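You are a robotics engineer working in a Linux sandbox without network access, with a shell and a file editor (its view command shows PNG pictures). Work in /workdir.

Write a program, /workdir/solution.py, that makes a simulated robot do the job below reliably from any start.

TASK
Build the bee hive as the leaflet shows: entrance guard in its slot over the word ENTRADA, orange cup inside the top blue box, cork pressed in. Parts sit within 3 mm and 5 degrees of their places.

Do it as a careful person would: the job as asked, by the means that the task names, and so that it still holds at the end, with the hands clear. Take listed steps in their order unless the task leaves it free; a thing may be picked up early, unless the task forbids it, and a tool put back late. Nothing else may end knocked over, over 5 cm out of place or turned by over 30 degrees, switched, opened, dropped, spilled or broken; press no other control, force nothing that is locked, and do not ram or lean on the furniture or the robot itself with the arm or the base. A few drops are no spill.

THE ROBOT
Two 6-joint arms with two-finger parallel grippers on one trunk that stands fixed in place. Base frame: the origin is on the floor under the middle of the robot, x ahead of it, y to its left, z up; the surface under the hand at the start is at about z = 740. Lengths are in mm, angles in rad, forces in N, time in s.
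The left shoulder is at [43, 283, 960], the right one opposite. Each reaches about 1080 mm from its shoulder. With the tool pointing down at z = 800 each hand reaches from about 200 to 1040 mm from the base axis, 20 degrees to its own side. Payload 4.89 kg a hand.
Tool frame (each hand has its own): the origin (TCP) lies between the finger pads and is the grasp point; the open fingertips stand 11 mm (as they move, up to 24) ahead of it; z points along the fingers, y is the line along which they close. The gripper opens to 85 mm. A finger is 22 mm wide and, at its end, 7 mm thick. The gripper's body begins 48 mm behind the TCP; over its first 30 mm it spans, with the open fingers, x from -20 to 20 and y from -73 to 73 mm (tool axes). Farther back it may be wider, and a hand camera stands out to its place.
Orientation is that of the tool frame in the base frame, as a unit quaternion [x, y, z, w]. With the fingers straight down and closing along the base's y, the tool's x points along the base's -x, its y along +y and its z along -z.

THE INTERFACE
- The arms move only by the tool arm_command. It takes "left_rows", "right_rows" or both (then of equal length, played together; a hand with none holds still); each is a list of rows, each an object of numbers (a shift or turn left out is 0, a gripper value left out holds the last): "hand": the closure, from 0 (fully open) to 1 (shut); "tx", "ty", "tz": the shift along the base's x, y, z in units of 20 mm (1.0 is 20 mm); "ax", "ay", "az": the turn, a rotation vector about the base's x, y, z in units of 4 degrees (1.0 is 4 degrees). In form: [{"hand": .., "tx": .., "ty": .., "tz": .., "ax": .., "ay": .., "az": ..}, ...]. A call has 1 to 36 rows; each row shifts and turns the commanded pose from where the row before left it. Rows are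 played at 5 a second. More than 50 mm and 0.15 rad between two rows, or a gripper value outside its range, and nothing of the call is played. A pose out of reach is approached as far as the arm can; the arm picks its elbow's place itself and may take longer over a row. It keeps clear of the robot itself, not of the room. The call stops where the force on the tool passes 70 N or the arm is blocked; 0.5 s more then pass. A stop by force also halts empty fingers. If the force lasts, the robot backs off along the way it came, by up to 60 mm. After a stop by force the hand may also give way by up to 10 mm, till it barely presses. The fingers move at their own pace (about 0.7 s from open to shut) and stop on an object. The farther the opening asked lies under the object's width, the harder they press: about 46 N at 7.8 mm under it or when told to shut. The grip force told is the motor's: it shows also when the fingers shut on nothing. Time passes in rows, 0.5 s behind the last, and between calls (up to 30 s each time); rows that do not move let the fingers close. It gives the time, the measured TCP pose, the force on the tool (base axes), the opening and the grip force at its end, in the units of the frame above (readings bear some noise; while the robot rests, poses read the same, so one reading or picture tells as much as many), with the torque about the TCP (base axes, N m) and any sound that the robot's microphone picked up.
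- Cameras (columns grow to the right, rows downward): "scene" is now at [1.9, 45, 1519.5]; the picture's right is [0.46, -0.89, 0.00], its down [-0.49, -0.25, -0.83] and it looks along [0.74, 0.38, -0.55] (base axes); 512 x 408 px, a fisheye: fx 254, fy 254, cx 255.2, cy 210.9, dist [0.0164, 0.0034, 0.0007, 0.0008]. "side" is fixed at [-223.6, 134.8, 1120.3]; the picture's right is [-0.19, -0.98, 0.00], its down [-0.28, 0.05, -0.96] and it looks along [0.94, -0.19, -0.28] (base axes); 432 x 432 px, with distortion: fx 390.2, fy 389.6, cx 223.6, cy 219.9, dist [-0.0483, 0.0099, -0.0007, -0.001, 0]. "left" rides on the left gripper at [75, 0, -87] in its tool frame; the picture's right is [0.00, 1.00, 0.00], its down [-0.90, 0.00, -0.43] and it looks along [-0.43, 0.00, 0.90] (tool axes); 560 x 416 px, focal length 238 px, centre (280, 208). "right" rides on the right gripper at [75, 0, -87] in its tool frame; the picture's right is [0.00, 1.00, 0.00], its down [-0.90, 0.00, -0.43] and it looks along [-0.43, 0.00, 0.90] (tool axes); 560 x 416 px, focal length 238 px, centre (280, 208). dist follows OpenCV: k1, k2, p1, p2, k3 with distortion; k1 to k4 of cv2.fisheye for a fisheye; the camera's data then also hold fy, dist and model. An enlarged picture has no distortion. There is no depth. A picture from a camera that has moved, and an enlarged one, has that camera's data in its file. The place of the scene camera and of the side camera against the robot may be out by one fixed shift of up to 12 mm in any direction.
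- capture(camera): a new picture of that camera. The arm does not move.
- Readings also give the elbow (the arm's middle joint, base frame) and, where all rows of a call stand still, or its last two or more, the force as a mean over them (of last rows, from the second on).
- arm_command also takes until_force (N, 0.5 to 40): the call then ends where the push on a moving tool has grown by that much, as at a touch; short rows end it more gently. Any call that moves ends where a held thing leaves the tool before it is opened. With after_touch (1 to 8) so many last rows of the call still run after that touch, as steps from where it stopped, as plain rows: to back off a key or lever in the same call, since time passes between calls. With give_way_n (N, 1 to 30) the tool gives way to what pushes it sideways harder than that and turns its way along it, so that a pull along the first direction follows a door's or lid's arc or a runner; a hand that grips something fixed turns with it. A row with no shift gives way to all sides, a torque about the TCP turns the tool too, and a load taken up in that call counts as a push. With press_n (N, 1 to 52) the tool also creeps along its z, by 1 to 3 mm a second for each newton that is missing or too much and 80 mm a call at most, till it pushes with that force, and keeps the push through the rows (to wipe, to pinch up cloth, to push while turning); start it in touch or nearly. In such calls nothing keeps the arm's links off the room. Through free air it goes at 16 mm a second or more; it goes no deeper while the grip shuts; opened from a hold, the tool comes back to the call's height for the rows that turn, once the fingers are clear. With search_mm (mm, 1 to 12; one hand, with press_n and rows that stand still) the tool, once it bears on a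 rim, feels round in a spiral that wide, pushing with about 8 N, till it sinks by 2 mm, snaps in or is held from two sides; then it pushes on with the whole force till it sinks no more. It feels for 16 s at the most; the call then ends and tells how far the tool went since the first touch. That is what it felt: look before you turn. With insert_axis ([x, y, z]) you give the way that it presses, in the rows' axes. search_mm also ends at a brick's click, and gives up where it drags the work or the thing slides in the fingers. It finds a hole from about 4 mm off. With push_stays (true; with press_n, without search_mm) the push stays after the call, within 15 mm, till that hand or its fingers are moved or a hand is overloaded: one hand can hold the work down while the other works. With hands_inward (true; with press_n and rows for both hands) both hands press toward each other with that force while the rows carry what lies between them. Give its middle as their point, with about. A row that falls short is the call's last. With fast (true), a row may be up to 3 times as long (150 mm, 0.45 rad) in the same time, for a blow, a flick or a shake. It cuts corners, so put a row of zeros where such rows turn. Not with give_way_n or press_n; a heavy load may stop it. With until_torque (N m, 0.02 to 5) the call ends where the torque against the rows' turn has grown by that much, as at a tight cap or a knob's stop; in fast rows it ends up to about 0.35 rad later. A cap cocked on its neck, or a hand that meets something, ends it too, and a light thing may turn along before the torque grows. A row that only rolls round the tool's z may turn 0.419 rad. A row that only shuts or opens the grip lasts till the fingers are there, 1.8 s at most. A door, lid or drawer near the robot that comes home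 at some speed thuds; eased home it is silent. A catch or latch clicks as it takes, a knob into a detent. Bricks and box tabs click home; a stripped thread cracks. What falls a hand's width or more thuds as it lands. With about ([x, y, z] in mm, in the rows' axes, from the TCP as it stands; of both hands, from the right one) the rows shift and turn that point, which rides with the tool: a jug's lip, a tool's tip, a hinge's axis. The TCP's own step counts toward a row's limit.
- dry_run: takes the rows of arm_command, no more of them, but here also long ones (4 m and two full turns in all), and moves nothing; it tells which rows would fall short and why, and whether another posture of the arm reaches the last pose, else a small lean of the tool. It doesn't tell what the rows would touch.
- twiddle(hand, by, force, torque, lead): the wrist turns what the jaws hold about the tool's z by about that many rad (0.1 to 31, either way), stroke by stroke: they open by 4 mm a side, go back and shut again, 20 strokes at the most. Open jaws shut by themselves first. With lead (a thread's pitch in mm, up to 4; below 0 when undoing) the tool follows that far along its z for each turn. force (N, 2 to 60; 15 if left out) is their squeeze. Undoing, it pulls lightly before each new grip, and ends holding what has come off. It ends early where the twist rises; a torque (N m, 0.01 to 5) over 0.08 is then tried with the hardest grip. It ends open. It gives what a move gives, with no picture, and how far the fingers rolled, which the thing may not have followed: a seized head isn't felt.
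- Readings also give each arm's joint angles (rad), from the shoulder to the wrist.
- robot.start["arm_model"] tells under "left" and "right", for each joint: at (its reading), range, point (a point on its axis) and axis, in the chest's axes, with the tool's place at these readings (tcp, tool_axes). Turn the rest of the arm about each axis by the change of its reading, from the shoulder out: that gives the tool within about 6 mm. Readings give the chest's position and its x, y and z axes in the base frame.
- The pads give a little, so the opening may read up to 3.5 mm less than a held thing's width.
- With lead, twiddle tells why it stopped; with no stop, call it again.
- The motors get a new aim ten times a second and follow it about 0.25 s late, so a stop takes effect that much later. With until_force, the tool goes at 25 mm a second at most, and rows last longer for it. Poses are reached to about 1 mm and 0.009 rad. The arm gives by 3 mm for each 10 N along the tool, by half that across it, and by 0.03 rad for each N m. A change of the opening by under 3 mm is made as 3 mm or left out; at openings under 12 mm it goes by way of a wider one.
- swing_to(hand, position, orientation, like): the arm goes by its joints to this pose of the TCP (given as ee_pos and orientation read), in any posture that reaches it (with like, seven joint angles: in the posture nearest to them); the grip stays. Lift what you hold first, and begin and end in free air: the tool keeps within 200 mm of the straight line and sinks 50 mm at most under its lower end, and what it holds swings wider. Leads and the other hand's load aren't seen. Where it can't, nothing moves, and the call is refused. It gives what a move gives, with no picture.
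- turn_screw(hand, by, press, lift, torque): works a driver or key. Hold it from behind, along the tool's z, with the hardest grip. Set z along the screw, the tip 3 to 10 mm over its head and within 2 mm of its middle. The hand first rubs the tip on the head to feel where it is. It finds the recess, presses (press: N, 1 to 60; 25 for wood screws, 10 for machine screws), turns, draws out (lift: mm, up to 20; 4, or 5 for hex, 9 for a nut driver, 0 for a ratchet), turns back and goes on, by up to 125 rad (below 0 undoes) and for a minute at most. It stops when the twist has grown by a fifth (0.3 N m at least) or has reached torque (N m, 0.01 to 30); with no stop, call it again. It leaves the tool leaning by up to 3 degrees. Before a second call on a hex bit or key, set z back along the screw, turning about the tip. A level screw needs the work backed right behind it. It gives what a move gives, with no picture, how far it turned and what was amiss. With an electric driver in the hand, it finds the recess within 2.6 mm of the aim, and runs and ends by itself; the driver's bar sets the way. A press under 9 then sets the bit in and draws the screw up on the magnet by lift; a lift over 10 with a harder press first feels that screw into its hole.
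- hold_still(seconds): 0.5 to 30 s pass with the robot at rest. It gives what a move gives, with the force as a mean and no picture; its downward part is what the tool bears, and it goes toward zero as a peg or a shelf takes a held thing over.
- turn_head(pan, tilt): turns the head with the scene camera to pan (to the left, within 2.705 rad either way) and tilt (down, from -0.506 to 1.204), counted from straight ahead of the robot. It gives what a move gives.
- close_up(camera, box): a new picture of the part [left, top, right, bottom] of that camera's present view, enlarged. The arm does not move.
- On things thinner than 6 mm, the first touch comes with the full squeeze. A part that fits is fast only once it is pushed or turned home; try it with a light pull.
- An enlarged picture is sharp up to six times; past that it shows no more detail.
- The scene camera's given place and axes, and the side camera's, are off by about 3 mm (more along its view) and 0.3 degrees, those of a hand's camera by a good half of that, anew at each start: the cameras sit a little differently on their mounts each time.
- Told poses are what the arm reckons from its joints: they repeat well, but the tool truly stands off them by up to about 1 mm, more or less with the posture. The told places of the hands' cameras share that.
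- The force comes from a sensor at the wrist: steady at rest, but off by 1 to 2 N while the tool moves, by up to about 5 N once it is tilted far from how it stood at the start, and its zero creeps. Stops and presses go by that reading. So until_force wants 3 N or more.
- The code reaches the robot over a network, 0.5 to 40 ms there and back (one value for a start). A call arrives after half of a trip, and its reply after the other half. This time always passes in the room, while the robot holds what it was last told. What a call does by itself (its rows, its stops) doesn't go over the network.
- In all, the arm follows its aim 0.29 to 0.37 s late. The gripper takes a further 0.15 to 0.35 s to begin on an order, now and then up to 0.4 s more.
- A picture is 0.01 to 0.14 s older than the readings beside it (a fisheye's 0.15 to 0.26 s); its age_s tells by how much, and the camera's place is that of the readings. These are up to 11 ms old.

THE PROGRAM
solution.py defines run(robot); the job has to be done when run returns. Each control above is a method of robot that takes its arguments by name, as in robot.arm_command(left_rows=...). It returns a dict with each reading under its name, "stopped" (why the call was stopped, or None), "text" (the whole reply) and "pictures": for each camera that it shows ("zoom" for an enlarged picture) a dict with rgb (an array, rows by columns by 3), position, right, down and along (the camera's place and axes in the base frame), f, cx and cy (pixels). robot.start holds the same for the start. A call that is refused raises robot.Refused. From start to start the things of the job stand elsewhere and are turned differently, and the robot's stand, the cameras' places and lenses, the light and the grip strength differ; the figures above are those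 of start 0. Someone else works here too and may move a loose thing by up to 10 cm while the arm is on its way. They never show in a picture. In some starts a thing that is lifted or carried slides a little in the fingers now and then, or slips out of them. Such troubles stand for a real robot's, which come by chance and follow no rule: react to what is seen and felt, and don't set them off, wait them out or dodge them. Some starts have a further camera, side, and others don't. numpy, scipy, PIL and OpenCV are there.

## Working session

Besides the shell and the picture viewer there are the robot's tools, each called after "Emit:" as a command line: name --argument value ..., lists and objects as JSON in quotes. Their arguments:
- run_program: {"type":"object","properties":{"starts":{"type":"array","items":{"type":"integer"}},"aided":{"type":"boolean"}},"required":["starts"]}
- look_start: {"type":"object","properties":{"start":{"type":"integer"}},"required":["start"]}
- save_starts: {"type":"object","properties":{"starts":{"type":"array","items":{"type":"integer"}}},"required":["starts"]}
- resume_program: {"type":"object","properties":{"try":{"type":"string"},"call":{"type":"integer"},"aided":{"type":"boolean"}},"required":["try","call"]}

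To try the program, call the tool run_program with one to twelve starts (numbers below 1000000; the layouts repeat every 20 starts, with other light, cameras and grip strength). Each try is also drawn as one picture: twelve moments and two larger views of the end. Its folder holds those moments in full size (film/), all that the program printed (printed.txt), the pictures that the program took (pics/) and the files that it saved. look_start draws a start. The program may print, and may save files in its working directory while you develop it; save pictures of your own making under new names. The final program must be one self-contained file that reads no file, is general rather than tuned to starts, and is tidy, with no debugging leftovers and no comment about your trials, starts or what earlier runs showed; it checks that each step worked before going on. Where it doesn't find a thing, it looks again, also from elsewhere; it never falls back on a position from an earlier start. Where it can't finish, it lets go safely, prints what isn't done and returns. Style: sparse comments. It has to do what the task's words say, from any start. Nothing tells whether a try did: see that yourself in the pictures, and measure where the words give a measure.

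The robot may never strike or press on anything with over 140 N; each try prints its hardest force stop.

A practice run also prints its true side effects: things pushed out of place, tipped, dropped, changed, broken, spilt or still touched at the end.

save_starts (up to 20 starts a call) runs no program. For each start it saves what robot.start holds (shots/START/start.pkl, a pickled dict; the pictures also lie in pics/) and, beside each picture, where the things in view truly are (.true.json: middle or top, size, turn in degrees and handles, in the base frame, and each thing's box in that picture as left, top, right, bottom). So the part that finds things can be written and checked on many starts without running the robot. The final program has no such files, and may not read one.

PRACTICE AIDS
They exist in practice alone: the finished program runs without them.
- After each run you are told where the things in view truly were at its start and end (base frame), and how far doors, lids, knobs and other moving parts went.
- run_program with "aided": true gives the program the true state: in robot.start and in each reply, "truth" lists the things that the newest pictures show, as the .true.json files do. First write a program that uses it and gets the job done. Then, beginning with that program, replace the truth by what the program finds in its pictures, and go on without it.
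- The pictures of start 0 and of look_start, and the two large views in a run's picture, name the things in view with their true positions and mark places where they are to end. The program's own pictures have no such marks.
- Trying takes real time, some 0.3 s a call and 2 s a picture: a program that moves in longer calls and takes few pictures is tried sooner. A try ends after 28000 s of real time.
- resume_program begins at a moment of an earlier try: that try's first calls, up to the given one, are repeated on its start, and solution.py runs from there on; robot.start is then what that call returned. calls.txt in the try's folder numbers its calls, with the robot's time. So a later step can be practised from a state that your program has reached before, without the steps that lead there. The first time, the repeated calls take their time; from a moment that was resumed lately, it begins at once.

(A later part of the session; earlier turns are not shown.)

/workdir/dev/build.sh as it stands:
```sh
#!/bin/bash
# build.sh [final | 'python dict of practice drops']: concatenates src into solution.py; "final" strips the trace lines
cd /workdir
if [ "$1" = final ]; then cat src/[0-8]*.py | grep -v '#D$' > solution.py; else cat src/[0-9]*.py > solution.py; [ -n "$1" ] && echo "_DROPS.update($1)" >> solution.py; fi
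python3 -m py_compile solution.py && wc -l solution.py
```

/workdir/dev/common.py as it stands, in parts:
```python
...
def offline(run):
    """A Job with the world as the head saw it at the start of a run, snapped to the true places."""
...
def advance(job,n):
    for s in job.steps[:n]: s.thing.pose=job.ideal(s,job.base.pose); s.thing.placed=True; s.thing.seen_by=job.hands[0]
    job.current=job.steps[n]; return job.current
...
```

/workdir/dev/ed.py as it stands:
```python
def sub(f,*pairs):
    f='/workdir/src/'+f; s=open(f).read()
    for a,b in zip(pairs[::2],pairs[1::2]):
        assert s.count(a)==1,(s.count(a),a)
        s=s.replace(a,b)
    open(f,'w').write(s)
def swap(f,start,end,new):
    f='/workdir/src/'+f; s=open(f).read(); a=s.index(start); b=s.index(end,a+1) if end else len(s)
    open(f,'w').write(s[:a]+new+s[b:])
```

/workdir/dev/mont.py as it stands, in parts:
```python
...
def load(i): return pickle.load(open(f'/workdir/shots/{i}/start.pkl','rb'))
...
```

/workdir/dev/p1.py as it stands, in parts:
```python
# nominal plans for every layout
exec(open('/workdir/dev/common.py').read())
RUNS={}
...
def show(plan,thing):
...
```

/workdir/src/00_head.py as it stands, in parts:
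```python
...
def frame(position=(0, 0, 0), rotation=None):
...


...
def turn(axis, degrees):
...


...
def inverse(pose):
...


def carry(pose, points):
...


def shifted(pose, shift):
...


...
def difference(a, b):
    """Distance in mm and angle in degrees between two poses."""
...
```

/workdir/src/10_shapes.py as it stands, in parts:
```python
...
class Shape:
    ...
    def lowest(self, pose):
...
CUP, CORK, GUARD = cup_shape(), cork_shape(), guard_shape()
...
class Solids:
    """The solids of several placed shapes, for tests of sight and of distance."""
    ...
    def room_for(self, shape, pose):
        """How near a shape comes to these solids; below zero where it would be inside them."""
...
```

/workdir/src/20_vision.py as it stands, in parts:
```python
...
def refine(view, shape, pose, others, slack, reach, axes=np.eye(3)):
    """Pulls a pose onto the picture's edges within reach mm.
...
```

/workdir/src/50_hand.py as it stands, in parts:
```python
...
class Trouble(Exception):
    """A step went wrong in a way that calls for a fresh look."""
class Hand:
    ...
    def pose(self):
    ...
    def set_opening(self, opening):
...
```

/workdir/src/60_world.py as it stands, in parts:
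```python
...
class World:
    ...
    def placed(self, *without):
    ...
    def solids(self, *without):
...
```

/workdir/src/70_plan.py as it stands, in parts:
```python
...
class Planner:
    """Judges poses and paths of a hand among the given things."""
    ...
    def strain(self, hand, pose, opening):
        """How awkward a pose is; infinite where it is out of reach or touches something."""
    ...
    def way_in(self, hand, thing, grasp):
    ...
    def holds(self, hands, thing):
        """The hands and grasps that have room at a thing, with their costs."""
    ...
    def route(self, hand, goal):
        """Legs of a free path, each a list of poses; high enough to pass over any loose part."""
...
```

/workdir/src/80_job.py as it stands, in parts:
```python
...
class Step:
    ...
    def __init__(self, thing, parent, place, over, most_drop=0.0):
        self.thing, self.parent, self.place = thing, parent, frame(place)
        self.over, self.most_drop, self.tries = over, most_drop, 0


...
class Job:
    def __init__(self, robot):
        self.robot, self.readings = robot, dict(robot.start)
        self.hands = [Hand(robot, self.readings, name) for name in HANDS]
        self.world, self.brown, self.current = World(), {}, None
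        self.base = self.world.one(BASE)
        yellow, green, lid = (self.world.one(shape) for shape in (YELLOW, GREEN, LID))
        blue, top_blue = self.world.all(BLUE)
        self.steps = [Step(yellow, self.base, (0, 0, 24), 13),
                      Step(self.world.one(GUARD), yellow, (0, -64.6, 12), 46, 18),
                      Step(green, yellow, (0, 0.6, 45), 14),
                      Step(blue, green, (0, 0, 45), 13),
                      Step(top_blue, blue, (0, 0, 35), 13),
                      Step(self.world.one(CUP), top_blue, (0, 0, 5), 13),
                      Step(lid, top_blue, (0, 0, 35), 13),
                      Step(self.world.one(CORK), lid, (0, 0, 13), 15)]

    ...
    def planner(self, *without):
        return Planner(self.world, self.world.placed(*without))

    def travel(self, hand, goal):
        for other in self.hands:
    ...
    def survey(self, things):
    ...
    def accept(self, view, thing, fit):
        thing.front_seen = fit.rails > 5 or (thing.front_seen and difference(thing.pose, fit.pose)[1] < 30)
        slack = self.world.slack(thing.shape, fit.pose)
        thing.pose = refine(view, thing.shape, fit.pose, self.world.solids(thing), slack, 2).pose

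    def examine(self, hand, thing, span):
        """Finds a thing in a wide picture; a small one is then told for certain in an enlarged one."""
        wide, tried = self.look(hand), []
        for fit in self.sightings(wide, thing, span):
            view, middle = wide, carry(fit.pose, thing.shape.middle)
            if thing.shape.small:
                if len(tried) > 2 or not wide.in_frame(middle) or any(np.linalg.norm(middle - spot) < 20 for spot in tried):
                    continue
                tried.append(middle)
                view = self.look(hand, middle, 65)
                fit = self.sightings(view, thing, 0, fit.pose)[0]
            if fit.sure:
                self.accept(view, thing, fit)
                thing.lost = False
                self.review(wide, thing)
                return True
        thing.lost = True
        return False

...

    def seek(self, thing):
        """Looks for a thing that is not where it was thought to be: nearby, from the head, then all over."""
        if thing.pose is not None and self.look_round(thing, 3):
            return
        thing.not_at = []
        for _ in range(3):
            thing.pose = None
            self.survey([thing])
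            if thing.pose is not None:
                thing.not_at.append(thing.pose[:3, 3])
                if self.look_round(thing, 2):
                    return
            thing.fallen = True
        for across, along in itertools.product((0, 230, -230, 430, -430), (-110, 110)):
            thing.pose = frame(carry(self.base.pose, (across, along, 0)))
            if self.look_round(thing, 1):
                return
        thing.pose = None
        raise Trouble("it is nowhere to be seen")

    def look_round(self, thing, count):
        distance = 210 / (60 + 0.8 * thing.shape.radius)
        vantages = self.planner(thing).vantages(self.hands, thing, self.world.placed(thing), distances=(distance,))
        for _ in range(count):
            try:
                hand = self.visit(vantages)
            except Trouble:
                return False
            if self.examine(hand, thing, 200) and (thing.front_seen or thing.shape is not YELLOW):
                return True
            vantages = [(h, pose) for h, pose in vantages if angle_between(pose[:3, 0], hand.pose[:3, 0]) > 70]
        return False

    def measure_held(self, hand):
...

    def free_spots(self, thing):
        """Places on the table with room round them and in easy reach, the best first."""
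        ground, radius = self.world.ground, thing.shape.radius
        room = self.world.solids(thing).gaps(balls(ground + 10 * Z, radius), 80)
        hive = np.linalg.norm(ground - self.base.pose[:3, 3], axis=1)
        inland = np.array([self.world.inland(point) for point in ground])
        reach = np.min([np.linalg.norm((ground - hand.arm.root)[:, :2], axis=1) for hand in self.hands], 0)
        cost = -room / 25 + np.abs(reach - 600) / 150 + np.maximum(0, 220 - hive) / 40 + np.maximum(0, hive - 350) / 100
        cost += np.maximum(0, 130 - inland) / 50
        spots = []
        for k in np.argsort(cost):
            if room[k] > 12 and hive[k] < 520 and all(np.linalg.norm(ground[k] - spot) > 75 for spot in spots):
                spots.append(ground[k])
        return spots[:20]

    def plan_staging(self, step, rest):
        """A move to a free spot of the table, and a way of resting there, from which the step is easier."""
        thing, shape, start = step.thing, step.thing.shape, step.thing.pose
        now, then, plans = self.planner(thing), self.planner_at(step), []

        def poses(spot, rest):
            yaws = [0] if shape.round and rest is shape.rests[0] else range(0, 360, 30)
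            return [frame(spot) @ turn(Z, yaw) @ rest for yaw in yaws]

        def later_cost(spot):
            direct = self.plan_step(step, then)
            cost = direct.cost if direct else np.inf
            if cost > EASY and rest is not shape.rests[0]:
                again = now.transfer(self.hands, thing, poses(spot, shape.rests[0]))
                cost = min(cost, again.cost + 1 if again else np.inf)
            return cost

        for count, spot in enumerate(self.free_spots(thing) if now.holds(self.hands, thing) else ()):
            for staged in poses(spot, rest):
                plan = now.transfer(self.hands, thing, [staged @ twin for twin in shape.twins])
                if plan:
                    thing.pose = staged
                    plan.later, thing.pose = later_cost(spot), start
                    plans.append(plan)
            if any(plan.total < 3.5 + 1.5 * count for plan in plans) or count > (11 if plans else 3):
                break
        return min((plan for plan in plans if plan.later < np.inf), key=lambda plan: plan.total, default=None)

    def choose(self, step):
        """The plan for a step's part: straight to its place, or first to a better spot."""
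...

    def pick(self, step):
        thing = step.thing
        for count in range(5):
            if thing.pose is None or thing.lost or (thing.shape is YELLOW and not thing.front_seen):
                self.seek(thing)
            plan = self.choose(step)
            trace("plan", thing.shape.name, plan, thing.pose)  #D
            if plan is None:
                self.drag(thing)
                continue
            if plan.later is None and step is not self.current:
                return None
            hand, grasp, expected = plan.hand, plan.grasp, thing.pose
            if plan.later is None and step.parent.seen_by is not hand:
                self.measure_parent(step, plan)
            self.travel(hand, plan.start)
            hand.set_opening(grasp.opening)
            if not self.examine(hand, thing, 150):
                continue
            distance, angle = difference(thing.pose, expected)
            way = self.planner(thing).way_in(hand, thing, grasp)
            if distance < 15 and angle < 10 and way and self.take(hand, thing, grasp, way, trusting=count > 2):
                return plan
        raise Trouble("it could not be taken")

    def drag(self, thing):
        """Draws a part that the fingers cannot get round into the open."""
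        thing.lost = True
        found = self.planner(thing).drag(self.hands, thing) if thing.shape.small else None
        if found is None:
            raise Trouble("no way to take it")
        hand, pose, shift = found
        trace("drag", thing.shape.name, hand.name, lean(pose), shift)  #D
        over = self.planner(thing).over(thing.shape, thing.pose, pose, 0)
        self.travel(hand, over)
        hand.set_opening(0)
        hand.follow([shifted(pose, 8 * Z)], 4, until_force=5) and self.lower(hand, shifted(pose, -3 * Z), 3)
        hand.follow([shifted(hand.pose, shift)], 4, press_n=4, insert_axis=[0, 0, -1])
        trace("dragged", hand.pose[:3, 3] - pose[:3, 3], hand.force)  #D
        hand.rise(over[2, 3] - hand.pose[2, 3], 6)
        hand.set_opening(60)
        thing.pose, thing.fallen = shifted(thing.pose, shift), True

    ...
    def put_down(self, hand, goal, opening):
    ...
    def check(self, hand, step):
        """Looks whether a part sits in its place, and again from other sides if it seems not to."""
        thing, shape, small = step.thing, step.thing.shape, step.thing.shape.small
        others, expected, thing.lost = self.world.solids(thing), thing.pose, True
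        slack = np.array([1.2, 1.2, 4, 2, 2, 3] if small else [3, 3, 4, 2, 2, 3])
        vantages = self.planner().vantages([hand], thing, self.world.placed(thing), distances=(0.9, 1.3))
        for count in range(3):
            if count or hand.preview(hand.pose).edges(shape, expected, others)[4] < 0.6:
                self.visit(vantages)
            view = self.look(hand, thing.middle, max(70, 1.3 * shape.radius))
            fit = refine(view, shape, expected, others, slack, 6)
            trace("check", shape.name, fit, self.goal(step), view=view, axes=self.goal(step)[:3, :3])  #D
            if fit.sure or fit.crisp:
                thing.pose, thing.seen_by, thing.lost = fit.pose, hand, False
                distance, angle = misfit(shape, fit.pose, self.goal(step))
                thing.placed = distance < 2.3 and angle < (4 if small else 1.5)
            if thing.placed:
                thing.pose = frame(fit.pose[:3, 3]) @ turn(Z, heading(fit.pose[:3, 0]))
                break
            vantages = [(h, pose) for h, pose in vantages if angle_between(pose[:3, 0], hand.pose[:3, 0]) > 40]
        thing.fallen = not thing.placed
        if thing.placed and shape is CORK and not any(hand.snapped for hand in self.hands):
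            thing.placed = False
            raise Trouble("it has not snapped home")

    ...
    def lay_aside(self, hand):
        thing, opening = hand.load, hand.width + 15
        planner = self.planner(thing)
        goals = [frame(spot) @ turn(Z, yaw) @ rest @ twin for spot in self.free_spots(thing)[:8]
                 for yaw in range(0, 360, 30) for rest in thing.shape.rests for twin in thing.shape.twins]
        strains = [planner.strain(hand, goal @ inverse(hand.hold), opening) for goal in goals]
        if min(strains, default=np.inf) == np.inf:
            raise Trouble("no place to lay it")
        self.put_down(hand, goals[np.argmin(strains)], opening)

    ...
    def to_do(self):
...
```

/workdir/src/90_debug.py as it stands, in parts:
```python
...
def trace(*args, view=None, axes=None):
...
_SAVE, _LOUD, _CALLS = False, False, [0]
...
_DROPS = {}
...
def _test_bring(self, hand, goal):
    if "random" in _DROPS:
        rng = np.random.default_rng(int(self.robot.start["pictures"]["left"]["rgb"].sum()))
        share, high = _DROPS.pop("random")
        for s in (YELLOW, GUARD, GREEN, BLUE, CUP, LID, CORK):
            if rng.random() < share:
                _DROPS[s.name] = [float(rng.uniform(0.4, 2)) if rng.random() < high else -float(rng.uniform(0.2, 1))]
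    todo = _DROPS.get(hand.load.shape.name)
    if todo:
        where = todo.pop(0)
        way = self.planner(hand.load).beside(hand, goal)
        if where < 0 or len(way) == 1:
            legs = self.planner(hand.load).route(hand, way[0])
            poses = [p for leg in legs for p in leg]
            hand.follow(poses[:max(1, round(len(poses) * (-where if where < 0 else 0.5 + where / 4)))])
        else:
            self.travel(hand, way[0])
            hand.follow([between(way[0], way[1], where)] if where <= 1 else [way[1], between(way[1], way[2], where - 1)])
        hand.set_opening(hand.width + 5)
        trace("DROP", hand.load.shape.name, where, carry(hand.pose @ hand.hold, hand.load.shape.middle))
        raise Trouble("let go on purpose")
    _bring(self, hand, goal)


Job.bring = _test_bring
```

View /workdir/view/bad1.png

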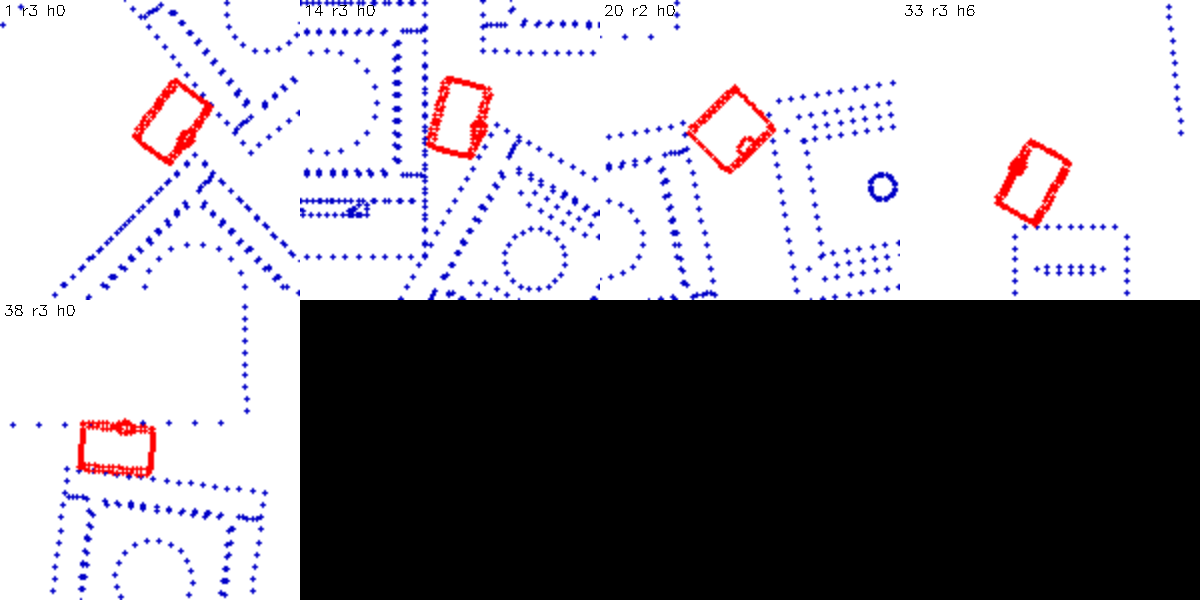

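```bash
cd /workdir && cat > /tmp/e4.py <<'EOF'
exec(open('/workdir/dev/ed.py').read())
sub('80_job.py','''    def pick(self, step):
''','''    def pick(self, step, aside=False):
''','''            plan = self.choose(step)
''','''            plan = self.plan_staging(step, thing.shape.rests[0]) if aside else self.choose(step)
''','''            if plan is None:
                self.drag(thing)
                continue
''','''            if plan is None:
                self.make_room(thing)
                continue
''','''    def drag(self, thing):
        """Draws a part that the fingers cannot get round into the open."""
        thing.lost = True
        found''','''    def make_room(self, thing):
        """For a part that the fingers cannot get round: moves a loose neighbour away, or draws it into the open."""
        thing.lost, own = True, Solids([(thing.shape, thing.pose)])
        gaps = {step: own.room_for(step.thing.shape, step.thing.pose) for step in self.to_do()
                if step.thing is not thing and step.thing.pose is not None and not step.put_aside}
        step = min(gaps, key=gaps.get, default=None)
        if step and gaps[step] < 25:
            step.put_aside = True
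            plan = self.pick(step, aside=True)
            self.put_down(plan.hand, plan.goal, plan.grasp.opening)
        else:
            self.drag(thing)

    def drag(self, thing):
        found''','''        self.over, self.most_drop, self.tries = over, most_drop, 0
''','''        self.over, self.most_drop, self.tries, self.put_aside = over, most_drop, 0, False
''','''        if fit.sure:
            thing.pose = fit.pose
        return fit.sure
''','''        if fit.sure or fit.crisp:
            thing.pose = fit.pose
        return fit.sure or fit.crisp
''','''            if plan.later is None and step.parent.seen_by is not hand:
''','''            on_hive = thing.fallen and np.linalg.norm((thing.middle - self.base.middle)[:2]) < 70 + thing.shape.radius
            if plan.later is None and step.parent.seen_by is not hand and (thing.shape.small or not on_hive):
''','''        return Planner(self.world, self.world.placed(*without))

''','''        return Planner(self.world, self.world.placed(*without) + self.doubtful)

''','''        self.world, self.brown, self.current = World(), {}, None
''','''        self.world, self.brown, self.current, self.doubtful = World(), {}, None, []
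''')
swap('80_job.py','    def seek(','    def look_round(','''    def seek(self, thing):
        """Looks for a thing that is not where it was thought to be, and keeps clear of that place meanwhile."""
        last = thing.pose
        self.doubtful = [] if last is None else [(thing.shape, last)]
        try:
            thing.lost = not self.look_for(thing)
        finally:
            self.doubtful = []
            if thing.lost:
                thing.pose = last
        if thing.lost:
            raise Trouble("it is nowhere to be seen")

    def look_for(self, thing):
        """Looks nearby, then from the head, then all over the table."""
        if thing.pose is not None and self.look_round(thing, 3):
            return True
        thing.not_at, thing.lost = [], True
        for _ in range(3):
            thing.pose = None
            self.survey([thing])
            if thing.pose is not None:
                thing.not_at.append(thing.pose[:3, 3])
                if self.look_round(thing, 2):
                    return True
            thing.fallen = True
        for across, along in itertools.product((0, 230, -230, 430, -430), (-110, 110)):
            thing.pose = frame(carry(self.base.pose, (across, along, 0)))
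            if self.look_round(thing, 1):
                return True
        return False

''')
EOF
python3 /tmp/e4.py; cat > /tmp/d.py <<'EOF'
__name__='x'
exec(open('/workdir/dev/p1.py').read())
job=offline(RUNS[12]); s=advance(job,1); t=s.thing
for xy in ((886,267),(918,267),(700,350)):
  for yaw in range(0,360,45):
    t.pose=frame((*xy,740))@turn(Z,yaw)@GUARD.rests[3]
    if job.world.solids(t).room_for(GUARD,t.pose)<0: continue
    pl=job.planner(t); H=pl.holds(job.hands,t); t0=time.time()
    print(xy,yaw,len(H),sum(bool(pl.way_in(h,t,g)) for c,h,g in H),show(job.choose(s),t),round(time.time()-t0))
EOF
python3 /tmp/d.py
```

```text
(886, 267) 0 12 12 l c4.7 w44 lean28/28 STAGE later 9.9 7
(886, 267) 45 8 8 NONE 0
(886, 267) 90 2 2 NONE 0
(886, 267) 135 12 12 NONE 0
(886, 267) 180 9 9 NONE 0
(886, 267) 225 7 7 NONE 0
(886, 267) 270 8 8 NONE 0
(886, 267) 315 7 7 l c6.4 w4 lean42/42 STAGE later 9.9 7
(918, 267) 0 9 9 NONE 0
(918, 267) 45 8 8 NONE 0
(918, 267) 90 2 2 NONE 0
(918, 267) 135 4 4 NONE 0
(918, 267) 180 5 5 NONE 0
(918, 267) 225 6 6 NONE 0
(918, 267) 270 9 9 NONE 0
(918, 267) 315 4 4 NONE 0
(700, 350) 0 14 14 l c4.5 w44 lean28/28 STAGE later 9.9 7
(700, 350) 45 17 15 l c4.4 w44 lean28/28 STAGE later 9.9 6
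(700, 350) 90 12 12 l c4.3 w44 lean28/28 STAGE later 9.9 6
(700, 350) 135 16 16 l c4.7 w44 lean28/28 STAGE later 9.9 7
(700, 350) 180 22 21 l c4.5 w44 lean28/28 STAGE later 9.9 7
(700, 350) 225 13 13 NONE 0
(700, 350) 270 16 16 l c4.4 w44 lean28/28 STAGE later 9.9 7
(700, 350) 315 16 16 l c4.4 w44 lean28/28 STAGE later 9.9 7
```

```bash
cd /workdir && cat > /tmp/e5.py <<'EOF'
exec(open('/workdir/dev/ed.py').read())
sub('80_job.py','''    def free_spots(self, thing):
''','''    def free_spots(self, thing, hand):
''','''        reach = np.min([np.linalg.norm((ground - hand.arm.root)[:, :2], axis=1) for hand in self.hands], 0)
''','''        reach = np.linalg.norm((ground - hand.arm.root)[:, :2], axis=1)
''','''        cost += np.maximum(0, 130 - inland) / 50
''','''        cost += np.maximum(0, 130 - inland) / 50 + np.linalg.norm(ground - thing.middle, axis=1) / 600
''','''        for count, spot in enumerate(self.free_spots(thing) if now.holds(self.hands, thing) else ()):
''','''        holds = now.holds(self.hands, thing)
        for count, spot in enumerate(self.free_spots(thing, min(holds, key=lambda h: h[0])[1]) if holds else ()):
''','''            if any(plan.total < 3.5 + 1.5 * count for plan in plans) or count > (11 if plans else 3):
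''','''            if any(plan.total < 3.5 + 1.5 * count for plan in plans) or (count > 5 and not plans):
''','''        return spots[:20]
''','''        return spots[:12]
''','''self.free_spots(thing)[:8]''','''self.free_spots(thing, hand)''')
EOF
python3 /tmp/e5.py; (python3 /tmp/d.py > /tmp/o1.txt 2>&1 &); python3 dev/p1.py | cut -c1-150; while pgrep -f /tmp/d.py >/dev/null; do sleep 2; done; cat /tmp/o1.txt
```

```text
[0, 1, 2, 3, 4, 5, 6, 7, 8, 9, 10, 11, 12, 13, 14, 15, 16, 17, 18, 19]
0 1s LA guard l c1.8 w40 lean19/19 | LA cup l c0.9 w36 lean0/0 | LA cork r c1.1 w24 lean0/0 | yel l c0.2 w17 lean0/0 | gre r c0.3 w17 lean0/0 | blu l 
1 1s LA guard l c2.3 w40 lean28/10 | LA cup r c0.5 w36 lean15/15 STAGE later 0.8 | LA cork l c1.8 w24 lean15/15 | yel l c0.1 w17 lean0/0 | gre r c0.2 
2 10s LA guard l c12.3 w40 lean28/28 STAGE later 2.3 | LA cup l c0.9 w36 lean0/0 | LA cork l c1.1 w24 lean0/0 | yel l c0.1 w17 lean0/0 | gre r c0.1 w1
3 1s LA guard l c2.5 w40 lean28/10 | LA cup l c0.9 w36 lean0/0 | LA cork l c1.4 w24 lean0/0 | yel l c0.1 w17 lean0/0 | gre r c0.9 w17 lean0/0 | blu r 
4 5s LA guard l c0.2 w40 lean0/0 STAGE later 2.4 | LA cup r c1.0 w36 lean0/0 | LA cork r c0.9 w24 lean0/0 | yel l c0.7 w17 lean12/12 | gre r c0.1 w17 
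5 1s LA guard l c2.3 w40 lean19/19 | LA cup l c0.8 w36 lean0/0 | LA cork l c0.5 w24 lean15/15 STAGE later 1.0 | yel l c0.1 w17 lean0/0 | gre r c0.2 w1
6 1s LA guard l c2.4 w40 lean19/19 | LA cup l c0.9 w36 lean0/0 | LA cork l c1.2 w24 lean0/0 | yel l c0.2 w17 lean0/0 | gre r c0.0 w17 lean0/0 | blu l 
7 1s LA guard l c2.4 w40 lean19/19 | LA cup l c0.8 w36 lean0/0 | LA cork l c1.0 w24 lean0/0 | yel l c0.4 w17 lean0/0 | gre r c0.1 w17 lean0/0 | blu r 
8 1s LA guard l c2.3 w40 lean28/10 | LA cup l c0.8 w36 lean0/0 | LA cork l c1.0 w24 lean0/0 | yel l c0.1 w17 lean0/0 | gre r c0.1 w17 lean0/0 | blu r 
9 1s LA guard l c2.4 w40 lean28/10 | LA cup l c0.8 w36 lean0/0 | LA cork l c1.0 w24 lean0/0 | yel l c0.1 w17 lean0/0 | gre r c0.1 w17 lean0/0 | blu r 
10 5s LA guard r c0.6 w40 lean0/0 STAGE later 2.3 | LA cup l c0.8 w36 lean0/0 | LA cork l c1.0 w24 lean0/0 | yel l c0.1 w17 lean0/0 | gre r c0.1 w17 l
11 4s LA guard l c0.4 w40 lean0/0 STAGE later 2.3 | LA cup l c0.8 w36 lean0/0 | LA cork r c1.6 w24 lean0/0 | yel l c0.2 w17 lean0/0 | gre r c0.2 w17 l
12 1s LA guard l c2.5 w40 lean19/19 | LA cup l c0.8 w36 lean0/0 | LA cork l c2.6 w24 lean15/15 | yel l c0.1 w17 lean0/0 | gre r c0.1 w17 lean0/0 | blu
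13 1s LA guard l c2.4 w40 lean28/10 | LA cup r c1.8 w36 lean0/0 | LA cork l c1.0 w24 lean0/0 | yel l c0.1 w17 lean0/0 | gre r c0.1 w17 lean0/0 | blu l
14 5s LA guard r c1.5 w40 lean19/19 STAGE later 2.2 | LA cup l c1.1 w36 lean0/0 | LA cork l c1.6 w24 lean15/15 | yel l c0.3 w17 lean0/0 | gre r c0.0 w
15 1s LA guard l c2.2 w40 lean19/19 | LA cup l c1.0 w36 lean0/0 | LA cork l c1.0 w24 lean0/0 | yel l c0.2 w17 lean0/0 | gre r c0.1 w17 lean0/0 | blu r
16 4s LA guard l c0.3 w40 lean12/12 STAGE later 2.3 | LA cup l c0.9 w36 lean0/0 | LA cork r c1.1 w24 lean0/0 | yel l c0.2 w17 lean0/0 | gre r c0.0 w17
17 1s LA guard l c2.5 w40 lean28/10 | LA cup l c0.8 w36 lean0/0 | LA cork l c1.6 w24 lean15/15 | yel l c0.1 w17 lean0/0 | gre r c0.2 w17 lean0/0 | blu
18 2s LA guard l c3.1 w40 lean28/10 | LA cup r c0.8 w36 lean0/0 | LA cork l c3.8 w24 lean45/45 STAGE later 1.2 | yel l c0.2 w17 lean0/0 | gre r c0.0 w
19 9s LA guard l c2.7 w40 lean38/0 | LA cup r c1.4 w36 lean0/0 | LA cork l c1.8 w24 lean30/30 STAGE later 4.9 | yel r c0.4 w17 lean0/0 | gre r c0.0 w1
(886, 267) 0 12 12 l c4.8 w44 lean28/28 STAGE later 9.8 7
(886, 267) 45 8 8 l c4.4 w44 lean28/28 STAGE later 9.8 4
(886, 267) 90 2 2 l c4.3 w44 lean28/28 STAGE later 9.8 3
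(886, 267) 135 12 12 l c8.7 w4 lean58/56 STAGE later 2.3 4
(886, 267) 180 9 9 l c11.1 w4 lean58/56 STAGE later 2.3 6
(886, 267) 225 7 7 l c6.1 w4 lean42/42 STAGE later 9.9 4
(886, 267) 270 8 8 l c6.4 w4 lean42/42 STAGE later 9.9 5
(886, 267) 315 7 7 l c6.4 w4 lean42/42 STAGE later 9.9 6
(918, 267) 0 9 9 l c4.5 w44 lean28/28 STAGE later 9.8 6
(918, 267) 45 8 8 l c4.4 w44 lean28/28 STAGE later 9.8 5
(918, 267) 90 2 2 l c4.3 w44 lean28/28 STAGE later 9.8 4
(918, 267) 135 4 4 l c8.7 w4 lean58/56 STAGE later 2.3 4
(918, 267) 180 5 5 l c11.1 w4 lean58/56 STAGE later 2.3 6
(918, 267) 225 6 6 l c6.1 w4 lean42/42 STAGE later 9.9 4
(918, 267) 270 9 9 l c10.3 w4 lean58/56 STAGE later 2.3 4
(918, 267) 315 4 4 l c6.1 w4 lean42/42 STAGE later 9.9 3
(700, 350) 0 14 14 l c4.6 w44 lean28/28 STAGE later 9.8 7
(700, 350) 45 17 15 l c4.4 w44 lean28/28 STAGE later 9.8 7
(700, 350) 90 12 12 l c8.9 w4 lean58/56 STAGE later 2.3 4
(700, 350) 135 16 16 l c8.9 w4 lean58/56 STAGE later 2.3 4
(700, 350) 180 22 21 l c9.6 w4 lean58/56 STAGE later 2.3 5
(700, 350) 225 13 13 l c4.5 w44 lean28/28 STAGE later 9.8 6
(700, 350) 270 16 16 l c4.5 w44 lean28/28 STAGE later 9.8 6
(700, 350) 315 16 16 l c4.6 w44 lean28/28 STAGE later 9.8 7
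```

```bash
cd /workdir && cat > /tmp/e6.py <<'EOF'
exec(open('/workdir/dev/ed.py').read())
sub('90_debug.py','''    todo = _DROPS.get(hand.load.shape.name)
''','''    left = _DROPS.get("scatter", {})
    if left.get(hand.load.shape.name):
        left[hand.load.shape.name] -= 1
        rng = np.random.default_rng(int(self.robot.start["pictures"]["left"]["rgb"].sum()) + _CALLS[0])
        planner, shape = self.planner(hand.load), hand.load.shape
        for _ in range(200):
            spot = self.base.pose[:3, 3] + (rng.uniform(-110, 90), rng.uniform(-260, 260), 0)
            pose = goal @ hand.hold
            pose = shifted(pose, spot - carry(pose, shape.middle))
            pose = shifted(pose, Z * (self.world.level + rng.uniform(72, 100) - shape.lowest(pose)))
            tool = pose @ inverse(hand.hold)
            near = planner.solids.room_for(shape, shifted(pose, -65 * Z))
            if (-8 < near < 20 and planner.solids.room_for(shape, pose) > 12 and planner.strain(hand, tool, hand.width + 5) < 8
                    and planner.route(hand, tool) is not None):
                self.travel(hand, tool)
                hand.set_opening(hand.width + 5)
                trace("DROP", shape.name, carry(pose, shape.middle))
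                raise Trouble("let go on purpose")
    todo = _DROPS.get(hand.load.shape.name)
''','''Job.bring = _test_bring''','''Job.bring = _test_bring
_attempt = Job.attempt


def _test_attempt(self, step):
    _attempt(self, step)
    if _DROPS and step is self.current and step.tries > 2 and getattr(step, "free", 0) < 8:
        step.free = getattr(step, "free", 0) + 1
        step.tries -= 1


Job.attempt = _test_attempt''')
sub('80_job.py','''        thing.pose = refine(view, thing.shape, fit.pose, self.world.solids(thing), slack, 2).pose
''','''        thing.pose = refine(view, thing.shape, fit.pose, self.world.solids(thing), slack, 2).pose
        if thing.shape.small:
            self.world.posts = [(shape, pose) for shape, pose in self.world.posts if difference(pose, thing.pose)[0] > 50]
''')
EOF
python3 /tmp/e6.py; dev/build.sh '{"scatter":{"guard":3,"cup":2,"cork":3}}'
```

```text
2249 solution.py
```

Emit:
run_program --starts '[65,67,68,70]'

```text
start 65: the program ran to its end; ended at 1158 s after 647 calls; force stops 0; side effects: none; picture: runs/021_start65/film.png
truly, at the start (base frame, mm): entrance guard middle [904.0, 431.0, 753.0], turned -123.0 degrees; brood box middle [894.0, 152.0, 766.0], turned -91.0 degrees; upper brood box middle [845.0, -132.0, 766.0], turned 18.0 degrees; honey super middle [682.0, 165.0, 761.0], turned 46.0 degrees; honey super middle [669.0, -219.0, 761.0], turned -112.0 degrees; feeder cup middle [689.0, 317.0, 753.0], turned 84.0 degrees; hive lid middle [881.0, -308.0, 760.0], turned -15.0 degrees; vent cork middle [903.0, 26.0, 754.0], turned 101.0 degrees; parts block middle [835.0, 305.0, 748.0], turned -90.0 degrees
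truly, at the end (base frame, mm): entrance guard middle [713.0, 10.0, 799.0], turned -90.0 degrees; brood box middle [782.0, 10.0, 791.0], turned -90.0 degrees; upper brood box middle [786.0, 9.0, 836.0], turned 90.0 degrees; honey super middle [786.0, 9.0, 876.0], turned 90.0 degrees; honey super middle [786.0, 10.0, 911.0], turned -90.0 degrees; feeder cup middle [786.0, 10.0, 908.0], turned -56.0 degrees; hive lid middle [786.0, 10.0, 945.0], turned -90.0 degrees; vent cork middle [786.0, 10.0, 951.0], turned -27.0 degrees
yellow box: in its place
guard: let go on purpose
guard: let go on purpose
guard: let go on purpose
guard: in its place
green box: in its place
blue box: in its place
blue box: in its place
cup: let go on purpose
cup: let go on purpose
cup: in its place
lid: in its place
cork: let go on purpose
cork: let go on purpose
cork: let go on purpose
cork: in its place

start 67: the program ran to its end; ended at 2498 s after 797 calls; force stops 0; side effects: none; picture: runs/021_start67/film.png
truly, at the start (base frame, mm): entrance guard middle [690.0, 276.0, 753.0], turned 179.0 degrees; brood box middle [846.0, 162.0, 766.0], turned 59.0 degrees; upper brood box middle [857.0, -143.0, 766.0], turned 74.0 degrees; honey super middle [653.0, 159.0, 761.0], turned -25.0 degrees; honey super middle [674.0, -166.0, 761.0], turned -110.0 degrees; feeder cup middle [767.0, 391.0, 753.0], turned -86.0 degrees; hive lid middle [805.0, -363.0, 760.0], turned -115.0 degrees; vent cork middle [717.0, 317.0, 754.0], turned 123.0 degrees; parts block middle [835.0, 305.0, 748.0], turned -90.0 degrees
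truly, at the end (base frame, mm): entrance guard middle [782.0, 15.0, 772.0], turned 156.0 degrees; brood box middle [781.0, 10.0, 791.0], turned -90.0 degrees; upper brood box middle [848.0, -135.0, 766.0], turned 75.0 degrees; honey super middle [653.0, 159.0, 761.0], turned -25.0 degrees; honey super middle [674.0, -166.0, 761.0], turned -110.0 degrees; feeder cup middle [767.0, 391.0, 753.0], turned -86.0 degrees; hive lid middle [805.0, -363.0, 760.0], turned -115.0 degrees; vent cork middle [717.0, 317.0, 754.0], turned 123.0 degrees
yellow box: in its place
guard: let go on purpose
guard: it could not be taken
guard: it could not be taken
guard: it could not be taken
guard: no way to take it
guard: it could not be taken
guard: it could not be taken
guard: it could not be taken
guard: it could not be taken
guard: it could not be taken
guard: no way to take it
guard: no way to take it
guard: no way to take it
guard: it could not be taken
guard: it could not be taken
guard: it could not be taken
Stopped: the guard could not be put in its place
Not done: guard, green box, blue box, blue box, cup, lid, cork

start 68: the program ran to its end; ended at 621 s after 212 calls; force stops 0; side effects: none; picture: runs/021_start68/film.png
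truly, at the start (base frame, mm): entrance guard middle [997.0, 204.0, 753.0], turned -139.0 degrees; brood box middle [837.0, 168.0, 766.0], turned -95.0 degrees; upper brood box middle [817.0, -144.0, 766.0], turned -53.0 degrees; honey super middle [587.0, 130.0, 761.0], turned 5.0 degrees; honey super middle [640.0, -143.0, 761.0], turned -91.0 degrees; feeder cup middle [705.0, 395.0, 753.0], turned 8.0 degrees; hive lid middle [721.0, -341.0, 760.0], turned -44.0 degrees; vent cork middle [614.0, 258.0, 754.0], turned 141.0 degrees; parts block middle [785.0, 305.0, 748.0], turned -90.0 degrees
truly, at the end (base frame, mm): entrance guard middle [1012.0, 305.0, 754.0], turned 120.0 degrees; brood box middle [731.0, 10.0, 791.0], turned -90.0 degrees; upper brood box middle [817.0, -144.0, 766.0], turned -53.0 degrees; honey super middle [998.0, 305.0, 761.0], turned 30.0 degrees; honey super middle [640.0, -143.0, 761.0], turned -91.0 degrees; feeder cup middle [705.0, 395.0, 753.0], turned 8.0 degrees; hive lid middle [721.0, -341.0, 760.0], turned -44.0 degrees; vent cork middle [614.0, 258.0, 754.0], turned 141.0 degrees
yellow box: in its place
guard: let go on purpose
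guard: no way to take it
guard: no way to take it
guard: no way to take it
guard: no way to take it
guard: no way to take it
guard: no way to take it
guard: no way to take it
guard: no way to take it
guard: no way to take it
guard: no way to take it
guard: no way to take it
guard: no way to take it
guard: no way to take it
guard: no way to take it
guard: no way to take it
Stopped: the guard could not be put in its place
Not done: guard, green box, blue box, blue box, cup, lid, cork

start 70: the program ran to its end; ended at 1058 s after 564 calls; force stops 0; side effects: none; picture: runs/021_start70/film.png
truly, at the start (base frame, mm): entrance guard middle [858.0, -38.0, 753.0], turned 93.0 degrees; brood box middle [832.0, 129.0, 766.0], turned -94.0 degrees; upper brood box middle [777.0, -202.0, 766.0], turned -74.0 degrees; honey super middle [632.0, 171.0, 761.0], turned -68.0 degrees; honey super middle [598.0, -209.0, 761.0], turned 95.0 degrees; feeder cup middle [749.0, 347.0, 753.0], turned -96.0 degrees; hive lid middle [719.0, -386.0, 760.0], turned -47.0 degrees; vent cork middle [577.0, 299.0, 754.0], turned -114.0 degrees; feeder bottle middle [780.0, -645.0, 822.0], turned -180.0 degrees; parts block middle [785.0, 255.0, 748.0], turned -90.0 degrees
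truly, at the end (base frame, mm): entrance guard middle [663.0, -41.0, 799.0], turned -89.0 degrees; brood box middle [732.0, -40.0, 791.0], turned -90.0 degrees; upper brood box middle [735.0, -40.0, 836.0], turned -90.0 degrees; honey super middle [736.0, -40.0, 911.0], turned -90.0 degrees; honey super middle [736.0, -40.0, 876.0], turned 90.0 degrees; feeder cup middle [735.0, -40.0, 908.0], turned 133.0 degrees; hive lid middle [735.0, -39.0, 945.0], turned -90.0 degrees; vent cork middle [735.0, -39.0, 951.0], turned 115.0 degrees
yellow box: in its place
guard: let go on purpose
guard: let go on purpose
guard: let go on purpose
guard: in its place
green box: in its place
blue box: in its place
blue box: stopped on the way
blue box: in its place
cup: let go on purpose
cup: let go on purpose
cup: in its place
lid: in its place
cork: let go on purpose
cork: let go on purpose
cork: let go on purpose
cork: in its place
```

```bash
cd /workdir && ls runs | tail -5 && for s in 67 68; do echo == $s; grep -E "DROP|TROUBLE|plan|drag|STOP|between|grip" runs/021_start$s/trace.txt | cut -c1-190 | sed -n 4,32p; done
```

```text
020_start66
021_start65
021_start67
021_start68
021_start70
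== 67
c37 26s plan yellow box [left cost 0.4 later None drop 0.0 place lean 0 cam 90 at [785.0, 9.0, 764.0]] from [843.0, 164.0, 739.0] lean 0
c45 27s #36 between yellow box [[842.9, 164.3, 739.5] yaw 59.3 tilt 0.0 e0.92 c0.88 s0.78 m66 r14] d[-0.0, 0.0, 0.3] w[0.0, 0.0, 0.1]
c46 27s grip 16.80 29.50 [-0.3, -0.3, 0.5]
c58 27s plan guard [left cost 2.4 later None drop 14.0 place lean 19 cam 180 at [720.0, 10.0, 776.0]] from [689.0, 256.0, 739.0] lean 19
c66 29s #43 between guard [[689.3, 255.9, 739.9] yaw 179.2 tilt 37.7 e0.94 c0.91 s1.00 m42] d[0.1, -0.6, -0.5] w[-0.0, 0.0, -0.1]
c67 29s grip 39.90 17.70 [-0.5, -1.1, 2.8]
c73 30s DROP guard [763.02, 34.12, 857.54]
c73 30s TROUBLE guard let go on purpose
c78 41s plan guard [left cost 5.5 later None drop 0.0 place lean 30 cam -0 at [720.0, 10.0, 776.0]] from [758.0, 3.0, 779.0] lean 22
c82 48s plan guard None from [755.0, 13.0, 762.0]
c82 48s drag guard left 12.00 [30.91, -8.28, 0.0]
c86 48s dragged [30.97, -7.75, 8.41] [0.5, -0.4, 0.6]
c92 58s plan guard None from [767.0, 15.0, 800.0]
c92 59s drag guard left 0.00 [-11.31, 11.31, 0.0]
c99 59s dragged [-10.12, 10.71, -10.3] [1.0, -1.4, 4.4]
c105 69s plan guard None from [761.0, 13.0, 798.0]
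c105 69s drag guard left 0.00 [11.31, 11.31, 0.0]
c111 69s dragged [11.43, 10.87, -8.9] [-1.8, -2.9, 4.8]
c117 72s plan guard None from [770.0, 18.0, 797.0]
c117 72s drag guard left 0.00 [-11.31, -11.31, 0.0]
c123 72s dragged [-10.89, -11.33, -8.8] [0.0, -0.6, -0.2]
c125 72s TROUBLE guard it could not be taken
c130 88s plan guard [right cost 6.6 later 9.636689778097741 drop 0.0 place lean 28 cam 60 at [652.0, -443.0, 756.0]] from [764.0, 18.0, 793.0] lean 13
c135 101s plan guard [left cost 3.0 later 5.496362020626011 drop 0.0 place lean 0 cam 150 at [611.0, 318.0, 742.0]] from [762.0, 10.0, 774.0] lean 5
c142 110s plan guard None from [756.0, 21.0, 763.0]
c142 110s drag guard left 12.00 [13.86, -8.0, 0.0]
c148 110s dragged [14.48, -8.37, 5.01] [-1.6, 0.5, 4.2]
c154 120s plan guard None from [773.0, 8.0, 798.0]
c154 120s drag guard left 0.00 [-11.31, 11.31, 0.0]
== 68
c35 25s plan yellow box [left cost 0.1 later None drop 0.0 place lean 0 cam -180 at [736.0, 10.0, 764.0]] from [841.0, 167.0, 739.0] lean 0
c43 25s #25 between yellow box [[841.3, 167.2, 739.3] yaw -95.2 tilt 0.1 e0.88 c0.98 s0.79 m60 r18] d[0.1, 0.0, 0.0] w[-0.0, -0.0, 0.0]
c44 25s grip 16.80 62.50 [0.2, -0.1, 0.5]
c56 26s plan guard [left cost 2.3 later None drop 13.0 place lean 10 cam 180 at [670.0, 9.0, 776.0]] from [1010.0, 188.0, 740.0] lean 28
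c64 26s #31 between guard [[1009.6, 188.2, 739.8] yaw -139.0 tilt 37.8 e0.95 c0.86 s1.00 m45] d[-0.0, 0.0, 0.1] w[-0.0, 0.0, -0.1]
c65 26s grip 40.00 23.80 [-0.1, 1.7, -0.3]
c71 26s DROP guard [628.48, 93.1, 854.86]
c71 26s TROUBLE guard let go on purpose
c76 38s plan guard None from [583.0, 124.0, 771.0]
c76 39s plan blue box [left cost 0.4 later 0.4017990716846868 drop 0.0 place lean 12 cam 120 at [997.0, 305.0, 740.0]] from [587.0, 130.0, 739.0] lean 12
c82 39s #41 between blue box [[587.3, 130.2, 739.4] yaw 5.6 tilt 0.1 e0.96 c0.99 s0.70 m54] d[-0.2, -0.0, 0.2] w[-0.0, -0.0, 0.0]
c83 39s grip 16.80 62.70 [-0.5, -0.1, 0.5]
c96 45s plan guard None from [735.0, 49.0, 740.0]
c96 45s TROUBLE guard no way to take it
c99 53s plan guard None from [734.0, 46.0, 741.0]
c99 53s TROUBLE guard no way to take it
c102 60s plan guard None from [735.0, 45.0, 739.0]
c102 61s TROUBLE guard no way to take it
c105 67s plan guard None from [735.0, 45.0, 738.0]
c105 68s TROUBLE guard no way to take it
c108 75s plan guard None from [735.0, 45.0, 738.0]
c108 75s TROUBLE guard no way to take it
c111 82s plan guard None from [736.0, 45.0, 737.0]
c111 83s TROUBLE guard no way to take it
c114 90s plan guard None from [736.0, 45.0, 737.0]
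c114 91s TROUBLE guard no way to take it
c117 98s plan guard None from [736.0, 44.0, 734.0]
c117 98s TROUBLE guard no way to take it
c120 105s plan guard None from [737.0, 43.0, 733.0]
```

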